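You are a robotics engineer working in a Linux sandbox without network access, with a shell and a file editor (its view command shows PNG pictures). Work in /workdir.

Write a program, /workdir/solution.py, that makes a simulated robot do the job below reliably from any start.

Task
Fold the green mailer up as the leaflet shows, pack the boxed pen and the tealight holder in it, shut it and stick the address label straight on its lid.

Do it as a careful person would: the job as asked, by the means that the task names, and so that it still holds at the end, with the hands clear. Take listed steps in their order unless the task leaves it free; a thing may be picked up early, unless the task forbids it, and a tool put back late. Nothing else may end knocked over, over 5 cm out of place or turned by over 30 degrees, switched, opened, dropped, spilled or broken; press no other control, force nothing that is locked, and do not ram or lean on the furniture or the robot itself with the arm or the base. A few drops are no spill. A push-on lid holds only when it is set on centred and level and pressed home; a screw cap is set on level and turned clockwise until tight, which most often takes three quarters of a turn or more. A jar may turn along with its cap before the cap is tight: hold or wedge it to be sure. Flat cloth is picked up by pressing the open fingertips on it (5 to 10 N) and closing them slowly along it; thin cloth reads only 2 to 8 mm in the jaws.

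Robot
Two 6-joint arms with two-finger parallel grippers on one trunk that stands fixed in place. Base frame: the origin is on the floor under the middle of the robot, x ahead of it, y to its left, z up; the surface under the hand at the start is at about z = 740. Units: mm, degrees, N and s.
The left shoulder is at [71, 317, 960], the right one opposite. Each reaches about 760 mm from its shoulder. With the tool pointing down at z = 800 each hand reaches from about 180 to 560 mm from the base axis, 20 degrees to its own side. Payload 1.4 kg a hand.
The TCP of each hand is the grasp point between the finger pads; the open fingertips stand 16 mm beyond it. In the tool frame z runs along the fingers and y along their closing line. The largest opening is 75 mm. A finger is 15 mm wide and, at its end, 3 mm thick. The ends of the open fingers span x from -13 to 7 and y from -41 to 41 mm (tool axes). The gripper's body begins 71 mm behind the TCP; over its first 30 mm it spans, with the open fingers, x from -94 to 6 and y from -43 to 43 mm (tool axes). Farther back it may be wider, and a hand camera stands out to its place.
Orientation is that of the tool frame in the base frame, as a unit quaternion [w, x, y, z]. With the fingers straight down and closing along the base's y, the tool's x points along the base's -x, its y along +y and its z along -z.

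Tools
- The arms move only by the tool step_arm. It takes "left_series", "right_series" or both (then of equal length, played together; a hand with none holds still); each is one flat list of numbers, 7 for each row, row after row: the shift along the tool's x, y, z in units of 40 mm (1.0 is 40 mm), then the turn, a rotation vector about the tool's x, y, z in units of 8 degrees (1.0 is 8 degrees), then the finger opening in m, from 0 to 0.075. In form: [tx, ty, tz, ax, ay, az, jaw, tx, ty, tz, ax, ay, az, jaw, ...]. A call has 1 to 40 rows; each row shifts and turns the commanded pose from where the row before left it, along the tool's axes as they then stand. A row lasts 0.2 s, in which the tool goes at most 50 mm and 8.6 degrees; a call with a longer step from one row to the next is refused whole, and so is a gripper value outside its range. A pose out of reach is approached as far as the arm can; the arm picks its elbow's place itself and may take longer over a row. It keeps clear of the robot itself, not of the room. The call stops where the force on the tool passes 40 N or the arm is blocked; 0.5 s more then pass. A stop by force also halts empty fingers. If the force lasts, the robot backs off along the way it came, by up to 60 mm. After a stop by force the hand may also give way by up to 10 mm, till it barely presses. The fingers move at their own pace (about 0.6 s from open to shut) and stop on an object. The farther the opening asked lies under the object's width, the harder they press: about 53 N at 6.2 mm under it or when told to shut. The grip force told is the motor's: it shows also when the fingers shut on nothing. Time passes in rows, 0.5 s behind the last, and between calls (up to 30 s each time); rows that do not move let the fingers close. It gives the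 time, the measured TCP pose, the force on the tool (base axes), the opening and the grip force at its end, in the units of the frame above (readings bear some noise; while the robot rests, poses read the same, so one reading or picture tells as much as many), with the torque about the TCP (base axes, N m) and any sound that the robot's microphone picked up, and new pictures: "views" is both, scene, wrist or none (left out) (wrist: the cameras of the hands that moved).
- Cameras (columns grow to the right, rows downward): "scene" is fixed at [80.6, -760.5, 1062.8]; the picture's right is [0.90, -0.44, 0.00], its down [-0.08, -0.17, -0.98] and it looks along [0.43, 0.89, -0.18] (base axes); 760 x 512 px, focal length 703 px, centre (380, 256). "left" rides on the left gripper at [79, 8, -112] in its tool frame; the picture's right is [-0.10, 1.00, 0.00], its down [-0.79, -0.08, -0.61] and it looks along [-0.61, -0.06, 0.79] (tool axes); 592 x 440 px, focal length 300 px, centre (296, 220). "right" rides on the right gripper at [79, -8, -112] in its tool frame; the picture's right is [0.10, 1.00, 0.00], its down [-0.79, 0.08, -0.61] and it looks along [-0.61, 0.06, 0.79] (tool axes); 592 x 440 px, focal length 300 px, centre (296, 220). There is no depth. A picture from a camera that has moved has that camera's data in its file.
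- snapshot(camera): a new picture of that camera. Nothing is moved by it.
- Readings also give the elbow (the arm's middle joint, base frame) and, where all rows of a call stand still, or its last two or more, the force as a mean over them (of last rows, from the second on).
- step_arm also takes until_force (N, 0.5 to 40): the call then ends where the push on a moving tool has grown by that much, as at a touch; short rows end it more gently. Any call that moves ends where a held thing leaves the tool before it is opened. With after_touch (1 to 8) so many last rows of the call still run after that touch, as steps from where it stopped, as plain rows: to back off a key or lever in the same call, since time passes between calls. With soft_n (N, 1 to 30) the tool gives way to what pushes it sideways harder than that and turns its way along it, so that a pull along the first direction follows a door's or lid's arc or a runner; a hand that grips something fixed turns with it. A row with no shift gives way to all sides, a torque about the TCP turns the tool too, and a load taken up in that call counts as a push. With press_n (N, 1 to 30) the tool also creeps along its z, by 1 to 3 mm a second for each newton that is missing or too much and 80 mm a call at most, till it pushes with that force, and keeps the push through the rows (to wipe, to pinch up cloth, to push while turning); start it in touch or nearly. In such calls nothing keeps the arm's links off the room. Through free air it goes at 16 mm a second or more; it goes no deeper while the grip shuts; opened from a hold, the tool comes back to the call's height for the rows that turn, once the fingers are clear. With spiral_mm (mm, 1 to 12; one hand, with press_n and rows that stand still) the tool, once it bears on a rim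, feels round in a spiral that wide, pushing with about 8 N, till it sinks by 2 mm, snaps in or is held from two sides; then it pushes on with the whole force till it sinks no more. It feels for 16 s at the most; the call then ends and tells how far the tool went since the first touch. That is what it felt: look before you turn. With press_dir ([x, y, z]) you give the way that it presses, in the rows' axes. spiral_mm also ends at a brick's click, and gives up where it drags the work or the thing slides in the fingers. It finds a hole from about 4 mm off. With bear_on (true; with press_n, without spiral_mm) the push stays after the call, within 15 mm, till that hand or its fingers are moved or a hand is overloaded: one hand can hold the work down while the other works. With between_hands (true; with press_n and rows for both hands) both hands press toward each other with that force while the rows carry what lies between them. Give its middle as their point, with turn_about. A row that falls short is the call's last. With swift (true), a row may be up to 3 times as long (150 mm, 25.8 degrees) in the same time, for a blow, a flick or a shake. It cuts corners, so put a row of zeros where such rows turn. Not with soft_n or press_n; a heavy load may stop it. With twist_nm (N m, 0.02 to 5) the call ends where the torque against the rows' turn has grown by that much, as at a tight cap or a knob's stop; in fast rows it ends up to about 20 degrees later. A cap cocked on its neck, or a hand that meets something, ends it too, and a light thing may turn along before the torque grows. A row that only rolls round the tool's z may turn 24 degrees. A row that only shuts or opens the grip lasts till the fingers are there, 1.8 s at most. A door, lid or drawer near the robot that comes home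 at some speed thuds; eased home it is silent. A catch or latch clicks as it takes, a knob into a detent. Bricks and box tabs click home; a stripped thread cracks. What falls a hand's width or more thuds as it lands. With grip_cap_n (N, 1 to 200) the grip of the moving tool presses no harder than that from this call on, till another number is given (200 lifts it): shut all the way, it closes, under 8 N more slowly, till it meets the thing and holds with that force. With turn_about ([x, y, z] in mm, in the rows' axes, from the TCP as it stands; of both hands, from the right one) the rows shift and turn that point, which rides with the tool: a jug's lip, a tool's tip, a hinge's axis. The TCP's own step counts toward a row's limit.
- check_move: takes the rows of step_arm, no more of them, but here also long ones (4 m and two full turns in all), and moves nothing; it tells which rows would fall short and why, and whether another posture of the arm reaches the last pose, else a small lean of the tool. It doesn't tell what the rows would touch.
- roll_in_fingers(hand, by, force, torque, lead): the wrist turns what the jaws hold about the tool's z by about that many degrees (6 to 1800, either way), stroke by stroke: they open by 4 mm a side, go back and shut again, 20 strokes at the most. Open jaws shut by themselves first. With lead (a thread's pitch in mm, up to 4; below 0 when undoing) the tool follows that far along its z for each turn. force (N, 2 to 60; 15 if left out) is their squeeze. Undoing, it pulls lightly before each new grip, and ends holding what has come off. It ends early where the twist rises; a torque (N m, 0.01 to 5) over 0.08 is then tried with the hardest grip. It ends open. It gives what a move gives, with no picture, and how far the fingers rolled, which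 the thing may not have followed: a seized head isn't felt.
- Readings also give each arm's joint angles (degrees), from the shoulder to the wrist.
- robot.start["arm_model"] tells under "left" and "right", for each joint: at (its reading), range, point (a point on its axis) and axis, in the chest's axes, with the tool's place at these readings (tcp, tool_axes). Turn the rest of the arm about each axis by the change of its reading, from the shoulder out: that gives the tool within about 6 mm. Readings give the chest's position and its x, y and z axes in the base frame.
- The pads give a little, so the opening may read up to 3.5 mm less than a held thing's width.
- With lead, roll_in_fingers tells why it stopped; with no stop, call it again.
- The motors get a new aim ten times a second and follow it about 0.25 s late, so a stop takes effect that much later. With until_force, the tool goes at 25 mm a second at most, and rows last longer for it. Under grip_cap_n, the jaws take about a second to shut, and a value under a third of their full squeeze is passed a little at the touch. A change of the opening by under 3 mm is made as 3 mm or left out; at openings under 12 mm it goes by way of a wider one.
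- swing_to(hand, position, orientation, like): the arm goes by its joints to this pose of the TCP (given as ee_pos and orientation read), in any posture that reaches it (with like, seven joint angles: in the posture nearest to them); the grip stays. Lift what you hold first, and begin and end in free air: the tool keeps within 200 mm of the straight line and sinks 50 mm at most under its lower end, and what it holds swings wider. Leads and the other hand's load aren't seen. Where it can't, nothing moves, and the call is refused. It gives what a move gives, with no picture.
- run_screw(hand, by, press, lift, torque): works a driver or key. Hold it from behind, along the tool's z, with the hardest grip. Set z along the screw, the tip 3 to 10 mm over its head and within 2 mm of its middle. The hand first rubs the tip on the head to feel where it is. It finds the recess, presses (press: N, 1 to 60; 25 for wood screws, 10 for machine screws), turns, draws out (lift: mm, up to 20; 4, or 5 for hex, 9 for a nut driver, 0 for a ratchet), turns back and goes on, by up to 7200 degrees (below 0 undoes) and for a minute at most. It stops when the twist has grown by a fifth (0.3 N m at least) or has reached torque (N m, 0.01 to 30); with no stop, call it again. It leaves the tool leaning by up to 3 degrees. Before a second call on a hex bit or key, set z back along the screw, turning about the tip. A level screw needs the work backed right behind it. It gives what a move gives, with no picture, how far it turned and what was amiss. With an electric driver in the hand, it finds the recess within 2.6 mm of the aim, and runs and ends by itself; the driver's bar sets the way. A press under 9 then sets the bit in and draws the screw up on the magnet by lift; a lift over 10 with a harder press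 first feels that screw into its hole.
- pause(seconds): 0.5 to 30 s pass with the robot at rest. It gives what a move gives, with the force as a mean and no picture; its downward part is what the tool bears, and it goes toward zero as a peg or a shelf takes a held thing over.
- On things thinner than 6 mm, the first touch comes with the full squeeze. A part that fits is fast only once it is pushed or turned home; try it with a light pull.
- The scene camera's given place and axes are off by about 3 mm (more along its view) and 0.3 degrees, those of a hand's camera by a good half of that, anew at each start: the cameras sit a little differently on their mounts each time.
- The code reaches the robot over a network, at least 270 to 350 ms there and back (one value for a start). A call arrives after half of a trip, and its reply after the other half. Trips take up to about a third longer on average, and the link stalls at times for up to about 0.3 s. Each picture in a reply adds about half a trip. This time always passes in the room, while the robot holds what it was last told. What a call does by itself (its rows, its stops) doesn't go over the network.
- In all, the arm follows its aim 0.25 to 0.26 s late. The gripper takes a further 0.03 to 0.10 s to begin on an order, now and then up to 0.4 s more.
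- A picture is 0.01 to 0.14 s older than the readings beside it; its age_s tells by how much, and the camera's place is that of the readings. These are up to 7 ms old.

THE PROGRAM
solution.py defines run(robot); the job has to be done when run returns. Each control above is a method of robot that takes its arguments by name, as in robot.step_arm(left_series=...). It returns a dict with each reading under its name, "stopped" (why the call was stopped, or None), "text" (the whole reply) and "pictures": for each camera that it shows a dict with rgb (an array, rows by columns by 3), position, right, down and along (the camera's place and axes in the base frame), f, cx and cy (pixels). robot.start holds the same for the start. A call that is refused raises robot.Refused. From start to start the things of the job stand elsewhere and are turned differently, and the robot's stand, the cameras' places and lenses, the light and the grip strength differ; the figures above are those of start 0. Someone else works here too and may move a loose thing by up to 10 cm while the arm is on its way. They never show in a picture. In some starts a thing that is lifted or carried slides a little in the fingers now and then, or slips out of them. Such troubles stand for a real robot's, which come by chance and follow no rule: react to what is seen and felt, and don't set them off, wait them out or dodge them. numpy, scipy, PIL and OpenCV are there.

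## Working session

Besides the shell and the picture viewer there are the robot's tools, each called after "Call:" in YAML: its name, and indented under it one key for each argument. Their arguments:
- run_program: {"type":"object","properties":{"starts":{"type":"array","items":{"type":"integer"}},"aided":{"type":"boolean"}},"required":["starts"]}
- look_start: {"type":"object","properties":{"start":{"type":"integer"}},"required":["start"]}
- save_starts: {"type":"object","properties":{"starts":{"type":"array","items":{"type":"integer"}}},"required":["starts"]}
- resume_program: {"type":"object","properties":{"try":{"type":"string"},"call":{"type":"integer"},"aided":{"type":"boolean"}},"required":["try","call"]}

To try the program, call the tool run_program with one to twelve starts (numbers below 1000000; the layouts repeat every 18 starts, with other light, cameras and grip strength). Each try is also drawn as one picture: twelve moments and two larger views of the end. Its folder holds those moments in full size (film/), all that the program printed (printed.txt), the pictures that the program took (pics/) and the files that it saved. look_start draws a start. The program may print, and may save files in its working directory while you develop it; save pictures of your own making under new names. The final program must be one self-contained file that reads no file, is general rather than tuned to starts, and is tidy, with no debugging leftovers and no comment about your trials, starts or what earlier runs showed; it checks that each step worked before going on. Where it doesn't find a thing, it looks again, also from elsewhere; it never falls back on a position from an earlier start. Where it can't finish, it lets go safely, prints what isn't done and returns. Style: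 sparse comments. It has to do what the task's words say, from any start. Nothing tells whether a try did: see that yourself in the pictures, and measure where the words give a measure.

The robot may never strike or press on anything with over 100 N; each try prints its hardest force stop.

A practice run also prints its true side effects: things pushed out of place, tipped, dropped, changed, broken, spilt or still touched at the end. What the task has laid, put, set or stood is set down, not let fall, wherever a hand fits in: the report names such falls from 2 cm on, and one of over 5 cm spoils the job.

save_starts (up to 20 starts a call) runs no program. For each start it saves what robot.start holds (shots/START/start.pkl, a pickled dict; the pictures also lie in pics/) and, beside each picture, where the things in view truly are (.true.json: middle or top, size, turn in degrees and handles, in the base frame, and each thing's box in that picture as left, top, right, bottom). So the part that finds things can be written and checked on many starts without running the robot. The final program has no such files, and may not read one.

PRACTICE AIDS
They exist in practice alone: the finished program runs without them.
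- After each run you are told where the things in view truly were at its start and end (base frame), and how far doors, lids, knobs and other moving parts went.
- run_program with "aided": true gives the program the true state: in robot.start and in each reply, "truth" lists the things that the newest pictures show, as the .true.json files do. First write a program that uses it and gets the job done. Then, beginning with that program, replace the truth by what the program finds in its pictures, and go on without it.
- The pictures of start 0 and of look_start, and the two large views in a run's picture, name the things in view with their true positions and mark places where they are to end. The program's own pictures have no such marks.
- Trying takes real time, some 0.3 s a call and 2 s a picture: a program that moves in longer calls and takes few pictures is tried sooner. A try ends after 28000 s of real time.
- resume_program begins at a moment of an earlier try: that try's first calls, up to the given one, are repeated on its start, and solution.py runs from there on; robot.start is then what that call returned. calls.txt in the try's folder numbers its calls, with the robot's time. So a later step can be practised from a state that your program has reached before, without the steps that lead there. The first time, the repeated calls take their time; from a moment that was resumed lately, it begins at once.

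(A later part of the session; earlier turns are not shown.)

```bash
cd /workdir && wc -l src/*.py exp/dev.py && cat exp/dev.py
```

```text
   126 src/00_head.py
   148 src/10_kin.py
   109 src/20_card.py
   314 src/30_sight.py
    85 src/34_desk.py
    82 src/36_things.py
   301 src/40_rig.py
    95 src/45_plan.py
   100 src/50_look.py
   107 src/55_move.py
   183 src/60_walls.py
   190 src/65_sides.py
   148 src/70_pack.py
   146 src/75_shut.py
   170 src/80_label.py
    55 src/90_run.py
   115 exp/dev.py
  2474 total
import pickle,os,time,traceback,glob
np.set_printoptions(precision=1,suppress=True,linewidth=220)
CHEAT=False;STOP=None
SHORT={'front wall':'front','back wall':'back','right outer wall':'right outer','left outer wall':'left outer','right wall top':'right top','left wall top':'left top','right inner wall':'right inner','left inner wall':'left inner','tuck flap':'tuck','left lid wing':'left wing','right lid wing':'right wing'}
ABBR=lambda n:n if '_' not in n else ''.join(w[0] for w in n.split('_')).capitalize()
def log(*a): print(*a,file=open('trace.txt','a'))
def ints(v): return ','.join('%d'%round(x) for x in v)
def where():
    st=[f for f in traceback.extract_stack() if f.name not in('<module>','call','where','move','play','travel','steps','stages','run','<lambda>','see_logged','grip','snap','after','play_logged','plan_logged') and 'solution' in f.filename]
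    return '%s:%d'%(st[-1].name,st[-1].lineno) if st else ''
class Spy:
    def __init__(s,robot): s._r=robot;s.stage=0;s.start=robot.start;s.n=0;s.ang={};s.things={};s.shown={};s.first={};s.note(robot.start)
    def note(s,r):
        s.last=r
        for t in r.get('truth',[]):
            if 'mailer' not in t['name'] and 'centre' in t and (s.stage<5 or t['name'] in('order board','label feeder')):
                o=s.first.setdefault(t['name'],t['centre'])
                if np.linalg.norm(np.subtract(o,t['centre']))>4 and not any(w in where() for w in ('pack','label','shove')): log('  MOVED',s.n,t['name'],ints(np.subtract(t['centre'],o)));s.first[t['name']]=t['centre']
                if any(w in where() for w in ('pack','label')): s.first[t['name']]=t['centre']
            s.things[t['name']]=t
            if t['name'].startswith('green mailer ') and 'now' in t: s.ang[SHORT.get(t['name'][13:],t['name'][13:]).replace(' ','_')]=t['now']
    def changed(s):
        new={k:v for k,v in s.ang.items() if abs(v-s.shown.get(k,0))>=1.5};s.shown.update(new);return ' '.join('%s=%d'%(ABBR(k),v) for k,v in new.items())
    def __getattr__(s,name):
        f=getattr(s._r,name)
        if name=='Refused': return f
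        def call(**k):
            try: r=f(**k)
            except s._r.Refused as e: s.n+=1;log('  ! REFUSED',s.n,where(),str(e)[:200]);raise
            s.n+=1;s.note(r)
            extra=[l for l in r['text'].split('\n') if not any(w in l for w in ('_ee_pos','_orientation','_wrist_','_finger_gap','_grasp_force','_joint angles','_elbow','mean force','chest','joints allow','picture','stopped','stops so far')) and not l.startswith('t:') and l.strip() and l!='taken']
            if r.get('stopped'): log('  !',s.n,r['stopped'][:60 if 'held' in r['stopped'] else 130],*([] if 'held thing' in r['stopped'] else ['FL',r['left_wrist_force'],'FR',r['right_wrist_force']]),*extra)
            elif extra: log('  !',s.n,*extra)
            return r
        return call
def true_place(rig):
    m=rig.robot.things['green mailer'];return vec(*m['centre'][:2],m['yaw'])+getattr(rig,'gauge',0)
def rel(rig,name):
    t=rig.robot.things[name];m=rig.robot.things['green mailer']
    return '%s(%s y%d t%d)'%(name.split()[0 if name[0]=='t' else -1][:3],ints(apply(inv(lying(true_place(rig)-rig.gauge)),t['centre'])),wrap(t['yaw']-m['yaw']),t.get('tilt',0))
_play=Rig.play
def play_logged(rig,steps,*a,**k):
    try: _play(rig,steps,*a,**k)
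    finally:
        s=rig.robot;Mi=inv(rig.track.M);o=[];w=where()
        if rig.desk:
            for h in steps: o+=[h[0].upper(),'e',ints(apply(Mi@rig.tool(h),TIP)-apply(Mi@rig.aim(h),TIP)),'F',ints(Mi[:3,:3]@rig.reply[h+'_wrist_force']),'g%.0f'%rig.gap(h)]
            m=s.things.get('green mailer')
            if m:
                o+=['dM',ints(true_place(rig)-rig.track.place),*(['tilt',m['tilt']] if m['tilt'] else []),s.changed()]
                if 'pack' in w: o+=[rel(rig,'boxed pen'),rel(rig,'tealight holder')]
                if 'label' in w: o+=[rel(rig,'address label')]
            log(s.n,w,*o)
Rig.play=play_logged
def thin(reply):
    r={k:v for k,v in reply.items() if k!='truth'};r['pictures']={c:{**p,'rgb':cv2.imencode('.png',p['rgb'])[1]} for c,p in (r.get('pictures') or {}).items()};return r
_see=see
def see_logged(rig,*a,**k):
    s=rig.robot;before=copy.deepcopy(rig.track.__dict__);t0=time.process_time();tips=lambda:{h:apply(inv(rig.track.M)@rig.tool(h),TIP) for h in SIDE};tb=tips()
    try: return _see(rig,*a,**k)
    finally:
        true=true_place(rig) if 'green mailer' in s.things else None
        if rig.desk: pickle.dump(dict(places={k.name:v for k,v in rig.places.items()},track=before,reply=thin(rig.reply),a=a,k=k,true=true,ang=dict(s.ang),n=s.n,where=where(),tilt=s.things.get('green mailer',{}).get('tilt')),open('sees.pkl','ab'))
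        if true is not None and rig.desk:
            off={n:(rig.track.angle(n),v) for n,v in s.ang.items() if abs(rig.track.angle(n)-v)>=4};e=rig.track.place-true
            log('   see',where(),'%.1fs'%(time.process_time()-t0),'err',e,*['%s=%.0f/%d'%(ABBR(n),*v) for n,v in off.items()],*['%s>%s'%(h[0].upper(),ints(v-tb[h])) for h,v in tips().items() if np.linalg.norm(v-tb[h])>4 and np.linalg.norm(v)<330])
            if CHEAT:
                if np.linalg.norm(e*vec(1,1,2))>6: rig.track.x[PLACE]=true;log('   CHEAT place')
                for n,v in off.items(): rig.track.expect(n,v[1],2)
see=see_logged
_bp=best_place
def plan_logged(rig,side,*a,**k):
    r=_bp(rig,side,*a,**k);log('   plan',where(),side,'%.1f'%r[0],ints(r[1]),'way',r[2]);return r
best_place=plan_logged
_ih=in_hand
def in_hand(rig,g):
    r=_ih(rig,g);log('   grasp',g,r,rig.slant);return r
_wd=withdraw
def withdraw(rig):
    import sys;e=sys.exc_info()[1];log('TROUBLE @%d'%rig.robot.n,str(e)[:60],*['%s:%d'%(x.name,x.lineno) for x in traceback.extract_tb(e.__traceback__) if x.name not in('stages','attempt','play_logged','see_logged')][:4]);_wd(rig)
def print(*a,**k):
    import builtins;builtins.print(*([a[0],str(a[1])[:70]] if a[:1]==('Trouble:',) else a),**k)
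def key(r): return '/workdir/tmp/state/%s_%s_%s.pkl'%(r['t'],r['left_ee_pos'],r['right_ee_pos'])
def nearest(r):
    F=glob.glob('/workdir/tmp/state/*.pkl');me=np.r_[r['t']*5,r['left_ee_pos'],r['right_ee_pos']]
    def d(f):
        a,b,c=os.path.basename(f)[:-4].split('_');return np.linalg.norm(np.r_[float(a)*5,eval(b),eval(c)]-me)
    f=min(F,key=d);log('resume',os.path.basename(f)[:8],'off %.1f'%d(f));return f
THINGS={t.name:t for t in (PEN,TEALIGHT,LABEL,TRAY)}
def stages(robot,steps):
    spy=Spy(robot);rig=Rig(spy);done=[];marks=[]
    if robot.start['t']>0:
        d=pickle.load(open(nearest(robot.start),'rb'));done=d['done'];rig.__dict__.update(d['rig']);spy.n=d['n'];spy.ang={**d['ang'],**spy.ang};spy.things={**d['things'],**spy.things};spy.shown=dict(spy.ang)
        rig.track.__dict__.update(d['track']);rig.places={THINGS[k]:v for k,v in d['places'].items()};rig.desk=Desk.__new__(Desk);rig.desk.__dict__.update(pickle.load(open(rig.deskfile,'rb')))
        for h in SIDE: rig.arms[h].__dict__.update(d['arms'][h])
    def save(name):
        done.append(name)
        if not hasattr(rig,'deskfile'):
            rig.deskfile='/workdir/tmp/desks/%s.pkl'%ints(rig.track.place*10);pickle.dump({k:v for k,v in rig.desk.__dict__.items() if k!='solid'},open(rig.deskfile,'wb'));log('desk',rig.deskfile,'edge',rig.desk.edge,'place',rig.track.place)
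        state=dict(done=done,rig={k:v for k,v in rig.__dict__.items() if k not in('robot','reply','track','arms','desk','places')},places={k.name:v for k,v in rig.places.items()},track=rig.track.__dict__,arms={h:a.__dict__ for h,a in rig.arms.items()},n=spy.n,ang=spy.ang,things=spy.things)
        pickle.dump(state,open(key(rig.reply),'wb'));pickle.dump(state,open('state%d.pkl'%len(done),'wb'))
        log('== %s done: call %d t %.0f'%(name,spy.n,rig.reply['t']));marks.append(str(spy.n))
    try:
        for name,f in steps:
            if name in done: continue
            spy.stage=len(done);attempt(rig,f)
            if not done and 'green mailer' in spy.things: rig.gauge=rig.track.place-true_place(rig);rig.gauge[2]=0;log('gauge',rig.gauge)
            save(name)
            if name==STOP: break
    except Exception as e:
        msg='ERROR in %s @%d %r '%(name,spy.n,e)+' '.join(['%s:%d'%(x.name,x.lineno) for x in traceback.extract_tb(e.__traceback__) if x.name not in('stages','attempt','play_logged','see_logged')][:5]);log(msg);print(msg)
    print('calls',*marks)
if 'attempt' not in globals():
    def attempt(rig,f): f(rig)
def run(robot): stages(robot,STEPS)
```

```bash
cd /workdir && cat src/50_look.py src/90_run.py
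```

```text
# ---------------------------------------------------------------- looking

CLOSE_UPS = ((0, 0, 0), (-25, 20, -85), (-20, -25, 85), (10, 25, 50), (-40, 0, 0), (5, -30, -50), (-30, 0, 60), (-30, 0, -60))
SPRINGS_BACK_TO = 104
OVERVIEWS = ((330, 120, 5, -70), (430, 90, 15, 0), (380, 330, 5, 85), (330, 420, 5, 30), (380, 330, 5, -85))


def see(rig, folds=None, slid=2.0, cameras=(), span=20, earlier=()):
    """Brings the mailer's place up to date, and the folds that should now have these angles."""
    views, prior = [*earlier, *rig.snap(*cameras)], rig.track
    folds = {name: angle for name, angle in (folds or {}).items() if not prior.fixed[FOLDS.index(name)]}
    before = {name: prior.angle(name) for name in folds}
    prior.loosen(slid, slid / 2, min(slid / 2, 1))
    for name, angle in folds.items():
        prior.expect(name, angle, 8)
    best = prior.after(views)
    if best.share < 0.7:
        elsewhere = prior.searched(views, 120, 35)
        other = elsewhere.after(views)
        if other.score > best.score + 10 and other.share > 0.5:
            prior, best = elsewhere, other
    for name, angle in folds.items():
        most = min(max(angle, before[name]) + span, 92 if name == 'lid' else max(angle + 8, SPRINGS_BACK_TO))
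        least = max(min(angle, before[name]) - span, -90 if name.endswith(('ear', 'wing', 'lid', 'tuck')) else 0)
        angle = best.scan(views, name, np.linspace(least, most, 2 + int(abs(most - least) / 6)))
        if abs(angle - best.angle(name)) > 7:
            refolded = copy.deepcopy(prior)
            refolded.expect(name, angle, 5)
            other = refolded.after(views)
            if other.score > best.score + 5:
                prior, best = refolded, other
    rig.track = best
    return best.share > 0.35


def close_ups(rig, side, offset):
    """Poses within reach and in the clear from which a hand sees the mailer."""
    x, y, _ = apply(rig.track.M, (-30 * SIDE[side], 20, 0))
    point = vec(np.clip(x, 370, 440), SIDE[side] * max(SIDE[side] * y, 10), DESK)
    for pitch, roll, spin in CLOSE_UPS:
        T = touch(point, natural(side, point, -pitch)[:3, :3] @ DOWN @ rx(roll) @ rz(spin) @ DOWN) @ pose(offset)
        if joints_for(side, T, rig.track.error(side))[1] > 1 and rig.room(side, T, 75) > 30:
            yield T


def survey(rig):
    """Finds the flat blank, learns from it where hands and cameras truly are, and maps the desk."""
    rig.track = Tracker()
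    views = rig.snap('scene')
    rig.track.x[PLACE] = 390, 0, -80
    rig.track = rig.track.searched([view for view in views if view.name == 'scene'], 240, 100)
    for view in views:
        rig.track = rig.track.after([view])

    def look_from(side, T, first=False):
        rig.travel(side, T, views='wrist')
        views.extend(rig.views())
        if first:
            rig.track.mount[side] = camera_mount(views[-1], rig.track.mount[side], rig.gap(side))
        return see(rig, slid=0)

    rig.park('right', 'left')
    for side in SIDE:
        taken = 0
        for T in close_ups(rig, side, (0, 0, -115)):
            if taken < 6:
                taken += look_from(side, T, not taken)
        if taken < 3:
            raise Failed('the blank was not found')
        for x, y, lean, spin in OVERVIEWS:
            look_from(side, natural(side, vec(x, y * SIDE[side], 965), lean, spin))
        look_from(side, PARK[side])
    views.append(rig.snap('scene')[-1])
    for view in views:
        view.T = rig.track.camera(view)
    rig.desk = Desk(views, rig.track.M)
    rig.places = stock(views, rig.desk)


def approach(hand, stop, **options):
    """Goes to the first stop of a way and looks; follows if the mailer is not where it was."""
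    for _ in range(3):
        before = hand.rig.track.place.copy()
        hand.travel(stop, views='both', **options)
        see(hand.rig)
        if off_by(hand.rig.track.place, before) < 14:
            return
    raise Failed('the mailer does not keep its place')


def review(rig):
    """Measures the mailer's place and all its loose folds anew, from both sides."""
    views = []
    for side in SIDE:
        for T in itertools.islice(close_ups(rig, side, (60, 0, -190)), 3):
            rig.travel(side, T, 0, views='wrist')
            views += rig.views()
        rig.park(side)
    for span in (60, 20):
        see(rig, {name: min(angle, SPRINGS_BACK_TO - 8) for name, angle in rig.track.folds.items()}, 15, ('scene',), span, views)
# ---------------------------------------------------------------- the job


def pack_pen(rig):
    arrange(rig, [('left', pack_scenes() + shut_scenes())], OPEN_BOX, [side_hold])
    pack(rig, PEN)


STEPS = [('find the things', survey), ('raise the back wall', raise_back), ('raise the front wall', raise_front),
         ('fold the first side wall', first_side), ('fold the second side wall', second_side),
         ('pack the pen', pack_pen), ('pack the tealight holder', lambda rig: pack(rig, TEALIGHT)),
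         ('shut the lid', close_lid), ('stick on the label', label), ('clear the hands', lambda rig: rig.park(*SIDE))]


def withdraw(rig):
    """Lets go of everything but the label, and takes the hands away."""
    rig.holder = None
    with contextlib.suppress(Failed):
        put_back(rig)
    for side in SIDE:
        jaw = 0 if side == 'right' and rig.slant is not None else min(rig.gap(side) + 25, 75)
        for back, up in ((55, 0), (30, 40), (0, 55), (0, 0)) * bool(apart(rig.aim(side), PARK[side])[0] > 40):
            with contextlib.suppress(Failed):
                rig.let_go(side, jaw, back, up, grip_cap_n=200)
                break
    for side in 2 * list(SIDE):
        with contextlib.suppress(Failed):
            rig.park(side)


def attempt(rig, step, tries=4):
    for k in range(tries):
        try:
            if k and rig.desk and rig.slant is None:
                review(rig)
            return step(rig)
        except Failed as trouble:
            print('Trouble:', trouble)
            withdraw(rig)
    raise Failed


def run(robot):
    rig = Rig(robot)
    for k, (_, step) in enumerate(STEPS):
        try:
            attempt(rig, step)
        except Failed:
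            with contextlib.suppress(Failed):
                if rig.slant is not None:
                    return_label(rig)
            withdraw(rig)
            print('Not done:', '; '.join(name for name, _ in STEPS[k:]))
            return
    print('The mailer is packed, shut and labelled.')
```

```bash
cd /workdir && cat src/30_sight.py
```

```text
# ---------------------------------------------------------------- pictures


class View:
    """A picture with the pose T of its camera."""

    def __init__(self, name, picture):
        self.name, self.f = name, picture['f']
        self.centre = vec(picture['cx'], picture['cy']) - 0.5
        axes = np.c_[picture['right'], picture['down'], picture['along']]
        self.given = self.T = pose(picture['position'], Rotation.from_matrix(axes).as_matrix())
        self.raw, self.clear = picture['rgb'], np.ones(picture['rgb'].shape[:2], np.float32)

    @property
    def rgb(self):
        return cv2.GaussianBlur(self.raw.astype(np.float32), (0, 0), 0.7)

    def hues(self):
        """Green over red, the same as a share, and green over blue as a share."""
        r, g, b = cv2.split(self.rgb)
        return g - r, (g - r) / (g + r + 20), (g - b) / (g + b + 20)

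    def pixel(self, P, T=None):
        Q = apply(inv(self.T if T is None else T), P)
        return np.where(Q[..., 2:] > 15, Q[..., :2] / np.maximum(Q[..., 2:], 1) * self.f + self.centre, -1e4)

    def ray(self, px):
        px = (np.asarray(px, float) - self.centre) / self.f
        return np.concatenate([px, np.ones(px.shape[:-1] + (1,))], -1) @ self.T[:3, :3].T

    def onto(self, px, z):
        ray, eye = self.ray(px), self.T[:3, 3]
        return eye + ray * (z - eye[2]) / np.minimum(ray[..., 2:], -1e-3)

    def hide(self, parts, mask):
        """Marks where these are in the way."""
        for part in parts:
            Q = apply(inv(self.T), part[:, :3])
            ahead = Q[:, 2] > part[:, 3] + 12
            if ahead.sum() < 2:
                continue
            ring = np.array([(cosd(a), sind(a)) for a in range(0, 360, 45)])
            spread = (part[ahead, 3] + 2.5)[:, None, None] * ring
            px = (Q[ahead, None, :2] + spread) / Q[ahead, None, 2:] * self.f + self.centre
            cv2.fillConvexPoly(mask, cv2.convexHull(np.int32(np.clip(px.reshape(-1, 2), -5000, 5000))), 0.0)


def sample(image, px, blank=0.0):
    flat = np.float32(px).reshape(-1, 2)
    rows = np.zeros((-(-len(flat) // 1024) * 1024 or 1024, 2), np.float32)
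    rows[:len(flat)] = flat
    out = cv2.remap(image, rows.reshape(-1, 1024, 2), None, cv2.INTER_LINEAR, borderValue=(blank,) * 3)
    return out.reshape((-1,) + image.shape[2:])[:len(flat)].reshape(np.shape(px)[:-1] + image.shape[2:])


def across(view, P, along, T=None):
    """Where edge points show, and the picture's unit normal to the edge there."""
    px = view.pixel(P, T)
    t = view.pixel(P + along, T) - px
    return px, np.c_[t[:, 1], -t[:, 0]] / np.maximum(np.linalg.norm(t, axis=1), 1e-9)[:, None]


def nearest_peak(response, offsets, valid):
    """In each row, the place of the strong valid peak that lies nearest to the middle."""
    left, mid, right = response[:, :-2], response[:, 1:-1], response[:, 2:]
    peak = valid[:, 1:-1] & (mid >= left) & (mid > right)
    peak &= mid > 0.5 * np.where(peak, mid, 0).max(1, keepdims=True)
    k = np.where(peak, np.abs(offsets[1:-1]), np.inf).argmin(1)
    rows = np.arange(len(k))
    a, b, c = left[rows, k], mid[rows, k], right[rows, k]
    shift = np.clip(0.5 * (a - c) / np.minimum(a - 2 * b + c, -1e-6), -1, 1)
    return offsets[1:-1][k] + shift * (offsets[1] - offsets[0]), peak.any(1)


FINGER_OUTLINE = np.array([(-29.1, 0.8, -12.6), (-19.1, 0.1, -0.7), (-6.9, 0, 12.4), (-4.2, -0.1, 14.1),
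                           (4.9, 0.2, 15.1), (6.2, 2.4, 14.2), (5.9, 7.5, -12.2), (6.3, 22.2, -48.1)])


def camera_mount(view, mount, jaw):
    """The camera's pose in the tool frame, from the outline of the open fingers."""
    P, along = [], []
    for sign in (1, -1):
        line = (FINGER_OUTLINE + vec(0, jaw / 2, 0)) * vec(1, sign, 1)
        for a, b in zip(line[:-1], line[1:]):
            count = int(max(3, np.linalg.norm(b - a) / 2.5))
            P += [a + (b - a) * t for t in (np.arange(count) + 0.5) / count]
            along += [unit(b - a) * sign] * count
    P, along, light, x = np.array(P), np.array(along), view.rgb.mean(-1), np.zeros(6)

    def placed(x):
        return mount @ pose(x[:3], rot(x[3:]))

    for reach in (10, 4, 2, 2):
        px, n = across(view, P, along, placed(x))
        t = np.arange(-reach - 1.5, reach + 1.6, 0.5)
        profile = sample(light, px[:, None] + t[:, None] * n[:, None])
        rise = profile[:, 4:] - profile[:, :-4]
        shift, ok = nearest_peak(rise, t[2:-2], rise > 12)
        seen = px + shift[:, None] * n
        x = least_squares(lambda x: np.r_[2 * ((view.pixel(P, placed(x)) - seen) * n).sum(1)[ok], x[:3] / 1.5,
                                          x[3:] / 0.2], x, loss='soft_l1').x
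    return placed(x)


# ---------------------------------------------------------------- tracking the mailer

ERRORS = {'left': slice(0, 24), 'right': slice(24, 48), 'scene': slice(48, 54)}
PLACE, ANGLES = slice(54, 57), slice(57, 73)


class Outline:
    """The edges of the card that a view should show: steps from green to anything else, and cut edges on green."""

    def __init__(self, view, frames):
        F, eye = np.array(frames)[RIM_PANEL], view.T[:3, 3]
        P = on_panels(frames, RIM[:, :3], RIM_PANEL)
        out, face = np.einsum('nij,nj->ni', F[:, :3, :3], RIM[:, 3:6]), F[:, :3, 2]
        face = face * np.sign(((eye - P) * face).sum(1))[:, None]
        keep = sample(view.screened, view.pixel(P)) > 0.99
        P, out, face, cut, panel = P[keep], out[keep], face[keep], RIM[keep, 6] > 0, RIM_PANEL[keep]
        edge, along = P + face * CARD / 2, np.cross(out, face)
        px, n = across(view, edge, along)
        n *= np.sign(((view.pixel(edge + out) - px) * n).sum(1))[:, None]
        width = ((view.pixel(edge - face * CARD) - px) * n).sum(1)
        far = np.linalg.norm(edge - eye, axis=1)
        seen = (1 - card_hit(frames, eye, edge)) * far < 2

        def green_at(offset):
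            return np.isfinite(card_hit(frames, eye, eye + view.ray(px + offset[:, None] * n)))

        inner, outer = green_at(np.full(len(px), -3.0)), green_at(np.maximum(width, 0) + 3)
        step = seen & inner & ~outer & ~green_at(np.full(len(px), 1.5))
        line = seen & inner & outer & cut & (width > 1.0)
        keep = step | line
        self.P, self.n, self.line = np.where(line[:, None], P, edge)[keep], n[keep], line[keep]
        self.width, self.panel, self.scale = width[keep], panel[keep], view.f / far[keep]
        self.view, self.frames, self.px = view, frames, view.pixel(self.P)
        self.piece = view.pixel(self.P + 5 * along[keep]) - self.px

    def slopes(self):
        """How far the edges move in the picture with the camera's pose; and with the mailer's place, folds and tilt."""
        T, rad = self.view.T, np.pi / 180
        Q = apply(inv(T), self.P)
        g = np.c_[self.n, -(self.n * Q[:, :2]).sum(1) / Q[:, 2]] * self.view.f / Q[:, 2:]
        w = g @ T[:3, :3].T
        turn = np.cross(self.P - self.frames[0][:3, 3], w) * rad
        folds = [np.cross(self.P - apply(F, panel.pivot), w) @ (F[:3, :3] @ panel.axis)
                 for F, panel in zip(self.frames[1:], PANELS[1:])]
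        folds = np.transpose(folds) * CARRIES[self.panel, 1:] * rad
        return np.c_[-g, np.cross(g, Q) * rad], np.c_[w[:, :2], turn[:, 2], folds, w[:, 2], turn[:, :2]]

    def measure(self, reach):
        """How many pixels from its place each edge is seen, and whether it is seen."""
        view, most = self.view, np.ceil(np.max(reach, initial=2))
        t = np.arange(-most - 4.5, most + 4.6, 0.5)
        px = self.px[:, None] + t[:, None] * self.n[:, None]
        excess, green, clear = (sample(image, px) for image in (*view.hues[:2], view.screened))

        def at(profile, steps):
            return profile[:, 8 + steps:len(t) - 8 + steps]

        near = (np.abs(t[8:-8]) <= np.reshape(reach, (-1, 1))) & (at(clear, -6) > 0.99) & (at(clear, 6) > 0.99)
        fall = at(excess, -2) - at(excess, 2)
        step = nearest_peak(fall, t[8:-8], near & (at(green, -6) > 0.08) & (at(green, 5) < 0.04) & (fall > 5))
        wide = (self.width > 4)[:, None]
        rims = np.where(wide, np.minimum(at(excess, -8), at(excess, 8)), np.minimum(at(excess, -6), at(excess, 6)))
        dip = rims - (at(excess, -1) + at(excess, 1)) / 2
        line = nearest_peak(dip, t[8:-8], near & (rims > 9) & (dip > 0.45 * rims))
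        return np.where(self.line, line[0], step[0]), np.where(self.line, line[1], step[1])

    def merit(self, miss, found):
        """The length of edge that is seen, less some for what is missing; edges that show in one place count once."""
        px = (self.px + (miss * found)[:, None] * self.n)[:, None] + np.linspace(-0.4, 0.4, 5)[:, None] * self.piece[:, None]
        cells = px // 5 @ (1, 1000)
        return sum(weight * len(np.unique(cells[kind]))
                   for weight, kind in ((0.5, found), (-0.35, ~found & ~self.line), (-0.15, ~found & self.line)))


class Tracker:
    """Kalman filter over the errors of both arms and of the scene camera, the mailer's place and its folds."""

    def __init__(self):
        self.x = np.zeros(73)
        self.P = np.diag(np.r_[ERROR_SPREAD, ERROR_SPREAD, 3, 3, 6, 0.3, 0.3, 0.3, 100, 100, 30, np.full(16, 0.3)] ** 2)
        self.mount, self.cameras, self.base, self.share, self.score = {}, [], np.eye(4), 0.0, 0.0
        self.fixed = np.zeros(len(FOLDS), bool)

    @property
    def place(self):
        return self.x[PLACE]

    @property
    def M(self):
        return lying(self.place)

    @property
    def folds(self):
        return dict(zip(FOLDS, self.x[ANGLES]))

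    def error(self, side):
        return self.x[ERRORS[side]]

    def angle(self, name):
        return self.x[ANGLES][FOLDS.index(name)]

    def frames(self):
        return panel_frames(self.M, self.x[ANGLES])

    def expect(self, name, angle, doubt):
        k = ANGLES.start + FOLDS.index(name)
        self.P[k, :] = self.P[:, k] = 0
        self.x[k], self.P[k, k] = angle, doubt ** 2

    def fix(self, folds):
        for name, angle in folds.items():
            self.expect(name, angle, 0.8)
        self.fixed |= np.isin(FOLDS, list(folds))

    def loosen(self, shift, turn, folds=0.0):
        self.P[54:, 54:] += np.diag(np.r_[shift, shift, turn, np.where(self.fixed, 0.1, 1) * folds] ** 2)

    def camera(self, view, x=None):
        e = (self.x if x is None else x)[ERRORS[view.name]]
        if view.name == 'scene':
            return view.given @ pose(e[:3], rot(e[3:]))
        return true_pose(view.name, view.joints, e) @ self.mount[view.name]

    def linearised(self, views):
        """The poses of the cameras; how the mailer's state and they change with the filter's, and their own spread."""
        cameras, H = [self.camera(view) for view in views], np.zeros((22 + 6 * len(views), 73))
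        H[:19, 54:], spread = np.eye(19), [np.full(19, 0.02), vec(0.8, 0.5, 0.5)]
        for rows, view, T in zip(H[22:].reshape(-1, 6, 73), views, cameras):
            for k in range(73)[ERRORS[view.name]]:
                D = inv(T) @ self.camera(view, self.x + 0.01 * np.eye(73)[k])
                rows[:, k] = np.r_[D[:3, 3], rotvec(D[:3, :3])] / 0.01
            spread.append(np.repeat([0.5, 0.12], 3) * (0.2 if view.name == 'scene' else 1.0))
        return cameras, H, np.concatenate(spread)

    def after(self, views):
        """The filter as it is with these pictures taken in; share and score tell how well they agree with it."""
        cameras, H, spread = self.linearised(views)
        S = H @ self.P @ H.T + np.diag(spread ** 2)
        prior, y, new = np.linalg.inv(S), np.zeros(len(S)), copy.deepcopy(self)
        for most in (44, 28, 18, 10, 6, 3, 2, 2):
            new.base = pose((0, 0, y[19])) @ lying(self.place + y[:3])
            new.base[:3, :3] = rot((*y[20:22], 0)) @ new.base[:3, :3]
            frames, rows, outlines = panel_frames(new.base, self.x[ANGLES] + y[3:19]), [], []
            for k, (view, T, dT) in enumerate(zip(views, cameras, y[22:].reshape(-1, 6))):
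                view.T = T @ pose(dT[:3], rot(dT[3:]))
                edges = Outline(view, frames)
                J = np.zeros((len(edges.P), len(y)))
                J[:, 22 + 6 * k:28 + 6 * k], J[:, :22] = edges.slopes()
                reach = np.clip(3 * np.sqrt((J @ S * J).sum(1)), 2, np.maximum(2, most * np.minimum(edges.scale / 2, 1)))
                rows.append((J, *edges.measure(reach), reach, edges.scale, edges.line))
                outlines.append(edges)
            J, miss, found, reach, scale, line = (np.concatenate(column) for column in zip(*rows))
            step, noise = np.zeros(len(y)), 0.5 + scale * np.where(line, 1.5, 1.0)
            for _ in range(4):
                weight = found / (1 + ((miss - J @ step) / (0.3 + reach / 3)) ** 2) / noise ** 2
                A = prior + (J.T * weight) @ J
                step = np.linalg.solve(A, J.T @ (weight * miss) - prior @ y)
            y += step
        good = found & (np.abs(miss - J @ step) < 0.8 + 0.6 * scale)
        ends = np.cumsum([len(edges.P) for edges in outlines])
        new.score = sum(map(Outline.merit, outlines, np.split(miss, ends), np.split(good, ends))) - y @ prior @ y / 2
        new.share, new.cameras = (good & ~line).sum() / ((~line).sum() + 10), [view.T for view in views]
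        if new.share > 0.35:
            gain = self.P @ H.T @ prior
            new.x += gain @ y
            new.P -= gain @ (S - np.linalg.inv(A)) @ gain.T
            new.P = (new.P + new.P.T) / 2
        return new

    def scan(self, views, name, angles):
        """Of these angles for a fold, the one that the pictures bear out best."""
        def score(angle):
            frames, total = panel_frames(self.base, np.where(np.array(FOLDS) == name, angle, self.x[ANGLES])), 0.0
            for view, T in zip(views, self.cameras):
                view.T = T
                edges = Outline(view, frames)
                total += edges.merit(*edges.measure(1.5 + edges.scale * (1 + 3 * CARRIES[edges.panel, INDEX[name]])))
            return total

        return max(angles, key=score)

    def searched(self, views, shift, turn):
        """The filter with the mailer, folded as it is believed to be, sought far round its last place."""
        frames = panel_frames(np.eye(4), self.x[ANGLES])
        inner, outer = (on_panels(frames, RIM[:, :3] + d * RIM[:, 3:6], RIM_PANEL) for d in (-9, 12))
        place, tests = self.place.copy(), []
        for view in views:
            view.T = self.camera(view)
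            _, green, yellow = view.hues
            card, wood = (green > 0.08) & (yellow > 0.03), (green < -0.05) & (yellow > 0.09)
            free = np.isinf(card_hit(frames, apply(inv(self.M), view.T[:3, 3]), outer))
            tests.append((view, cv2.GaussianBlur((np.float32(card) - 0.7 * wood) * view.clear, (0, 0), 1.5),
                          np.vstack([inner[::5], outer[free][::3]]),
                          np.r_[np.ones(len(inner[::5])), -np.ones(len(outer[free][::3]))]))
        for reach, step, swing, notch in ((shift, 12, turn, 5), (12, 3, 6, 1.5)):
            offsets = np.c_[grid(*[np.arange(-reach, reach + 1, step)] * 2)]
            offsets, best = np.c_[offsets, np.zeros(len(offsets))], (-np.inf, place)
            for yaw in np.arange(-swing, swing + 0.1, notch):
                M = lying(place + vec(0, 0, yaw))
                score = sum(sample(image, view.pixel(apply(M, P) + offsets[:, None])) @ sign
                            for view, image, P, sign in tests)
                if score.max() > best[0]:
                    best = score.max(), place + offsets[score.argmax()] + vec(0, 0, yaw)
            place = best[1]
        new = copy.deepcopy(self)
        new.P[PLACE, :] = new.P[:, PLACE] = 0
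        new.x[PLACE] = place
        new.loosen(12, 4)
        return new
```

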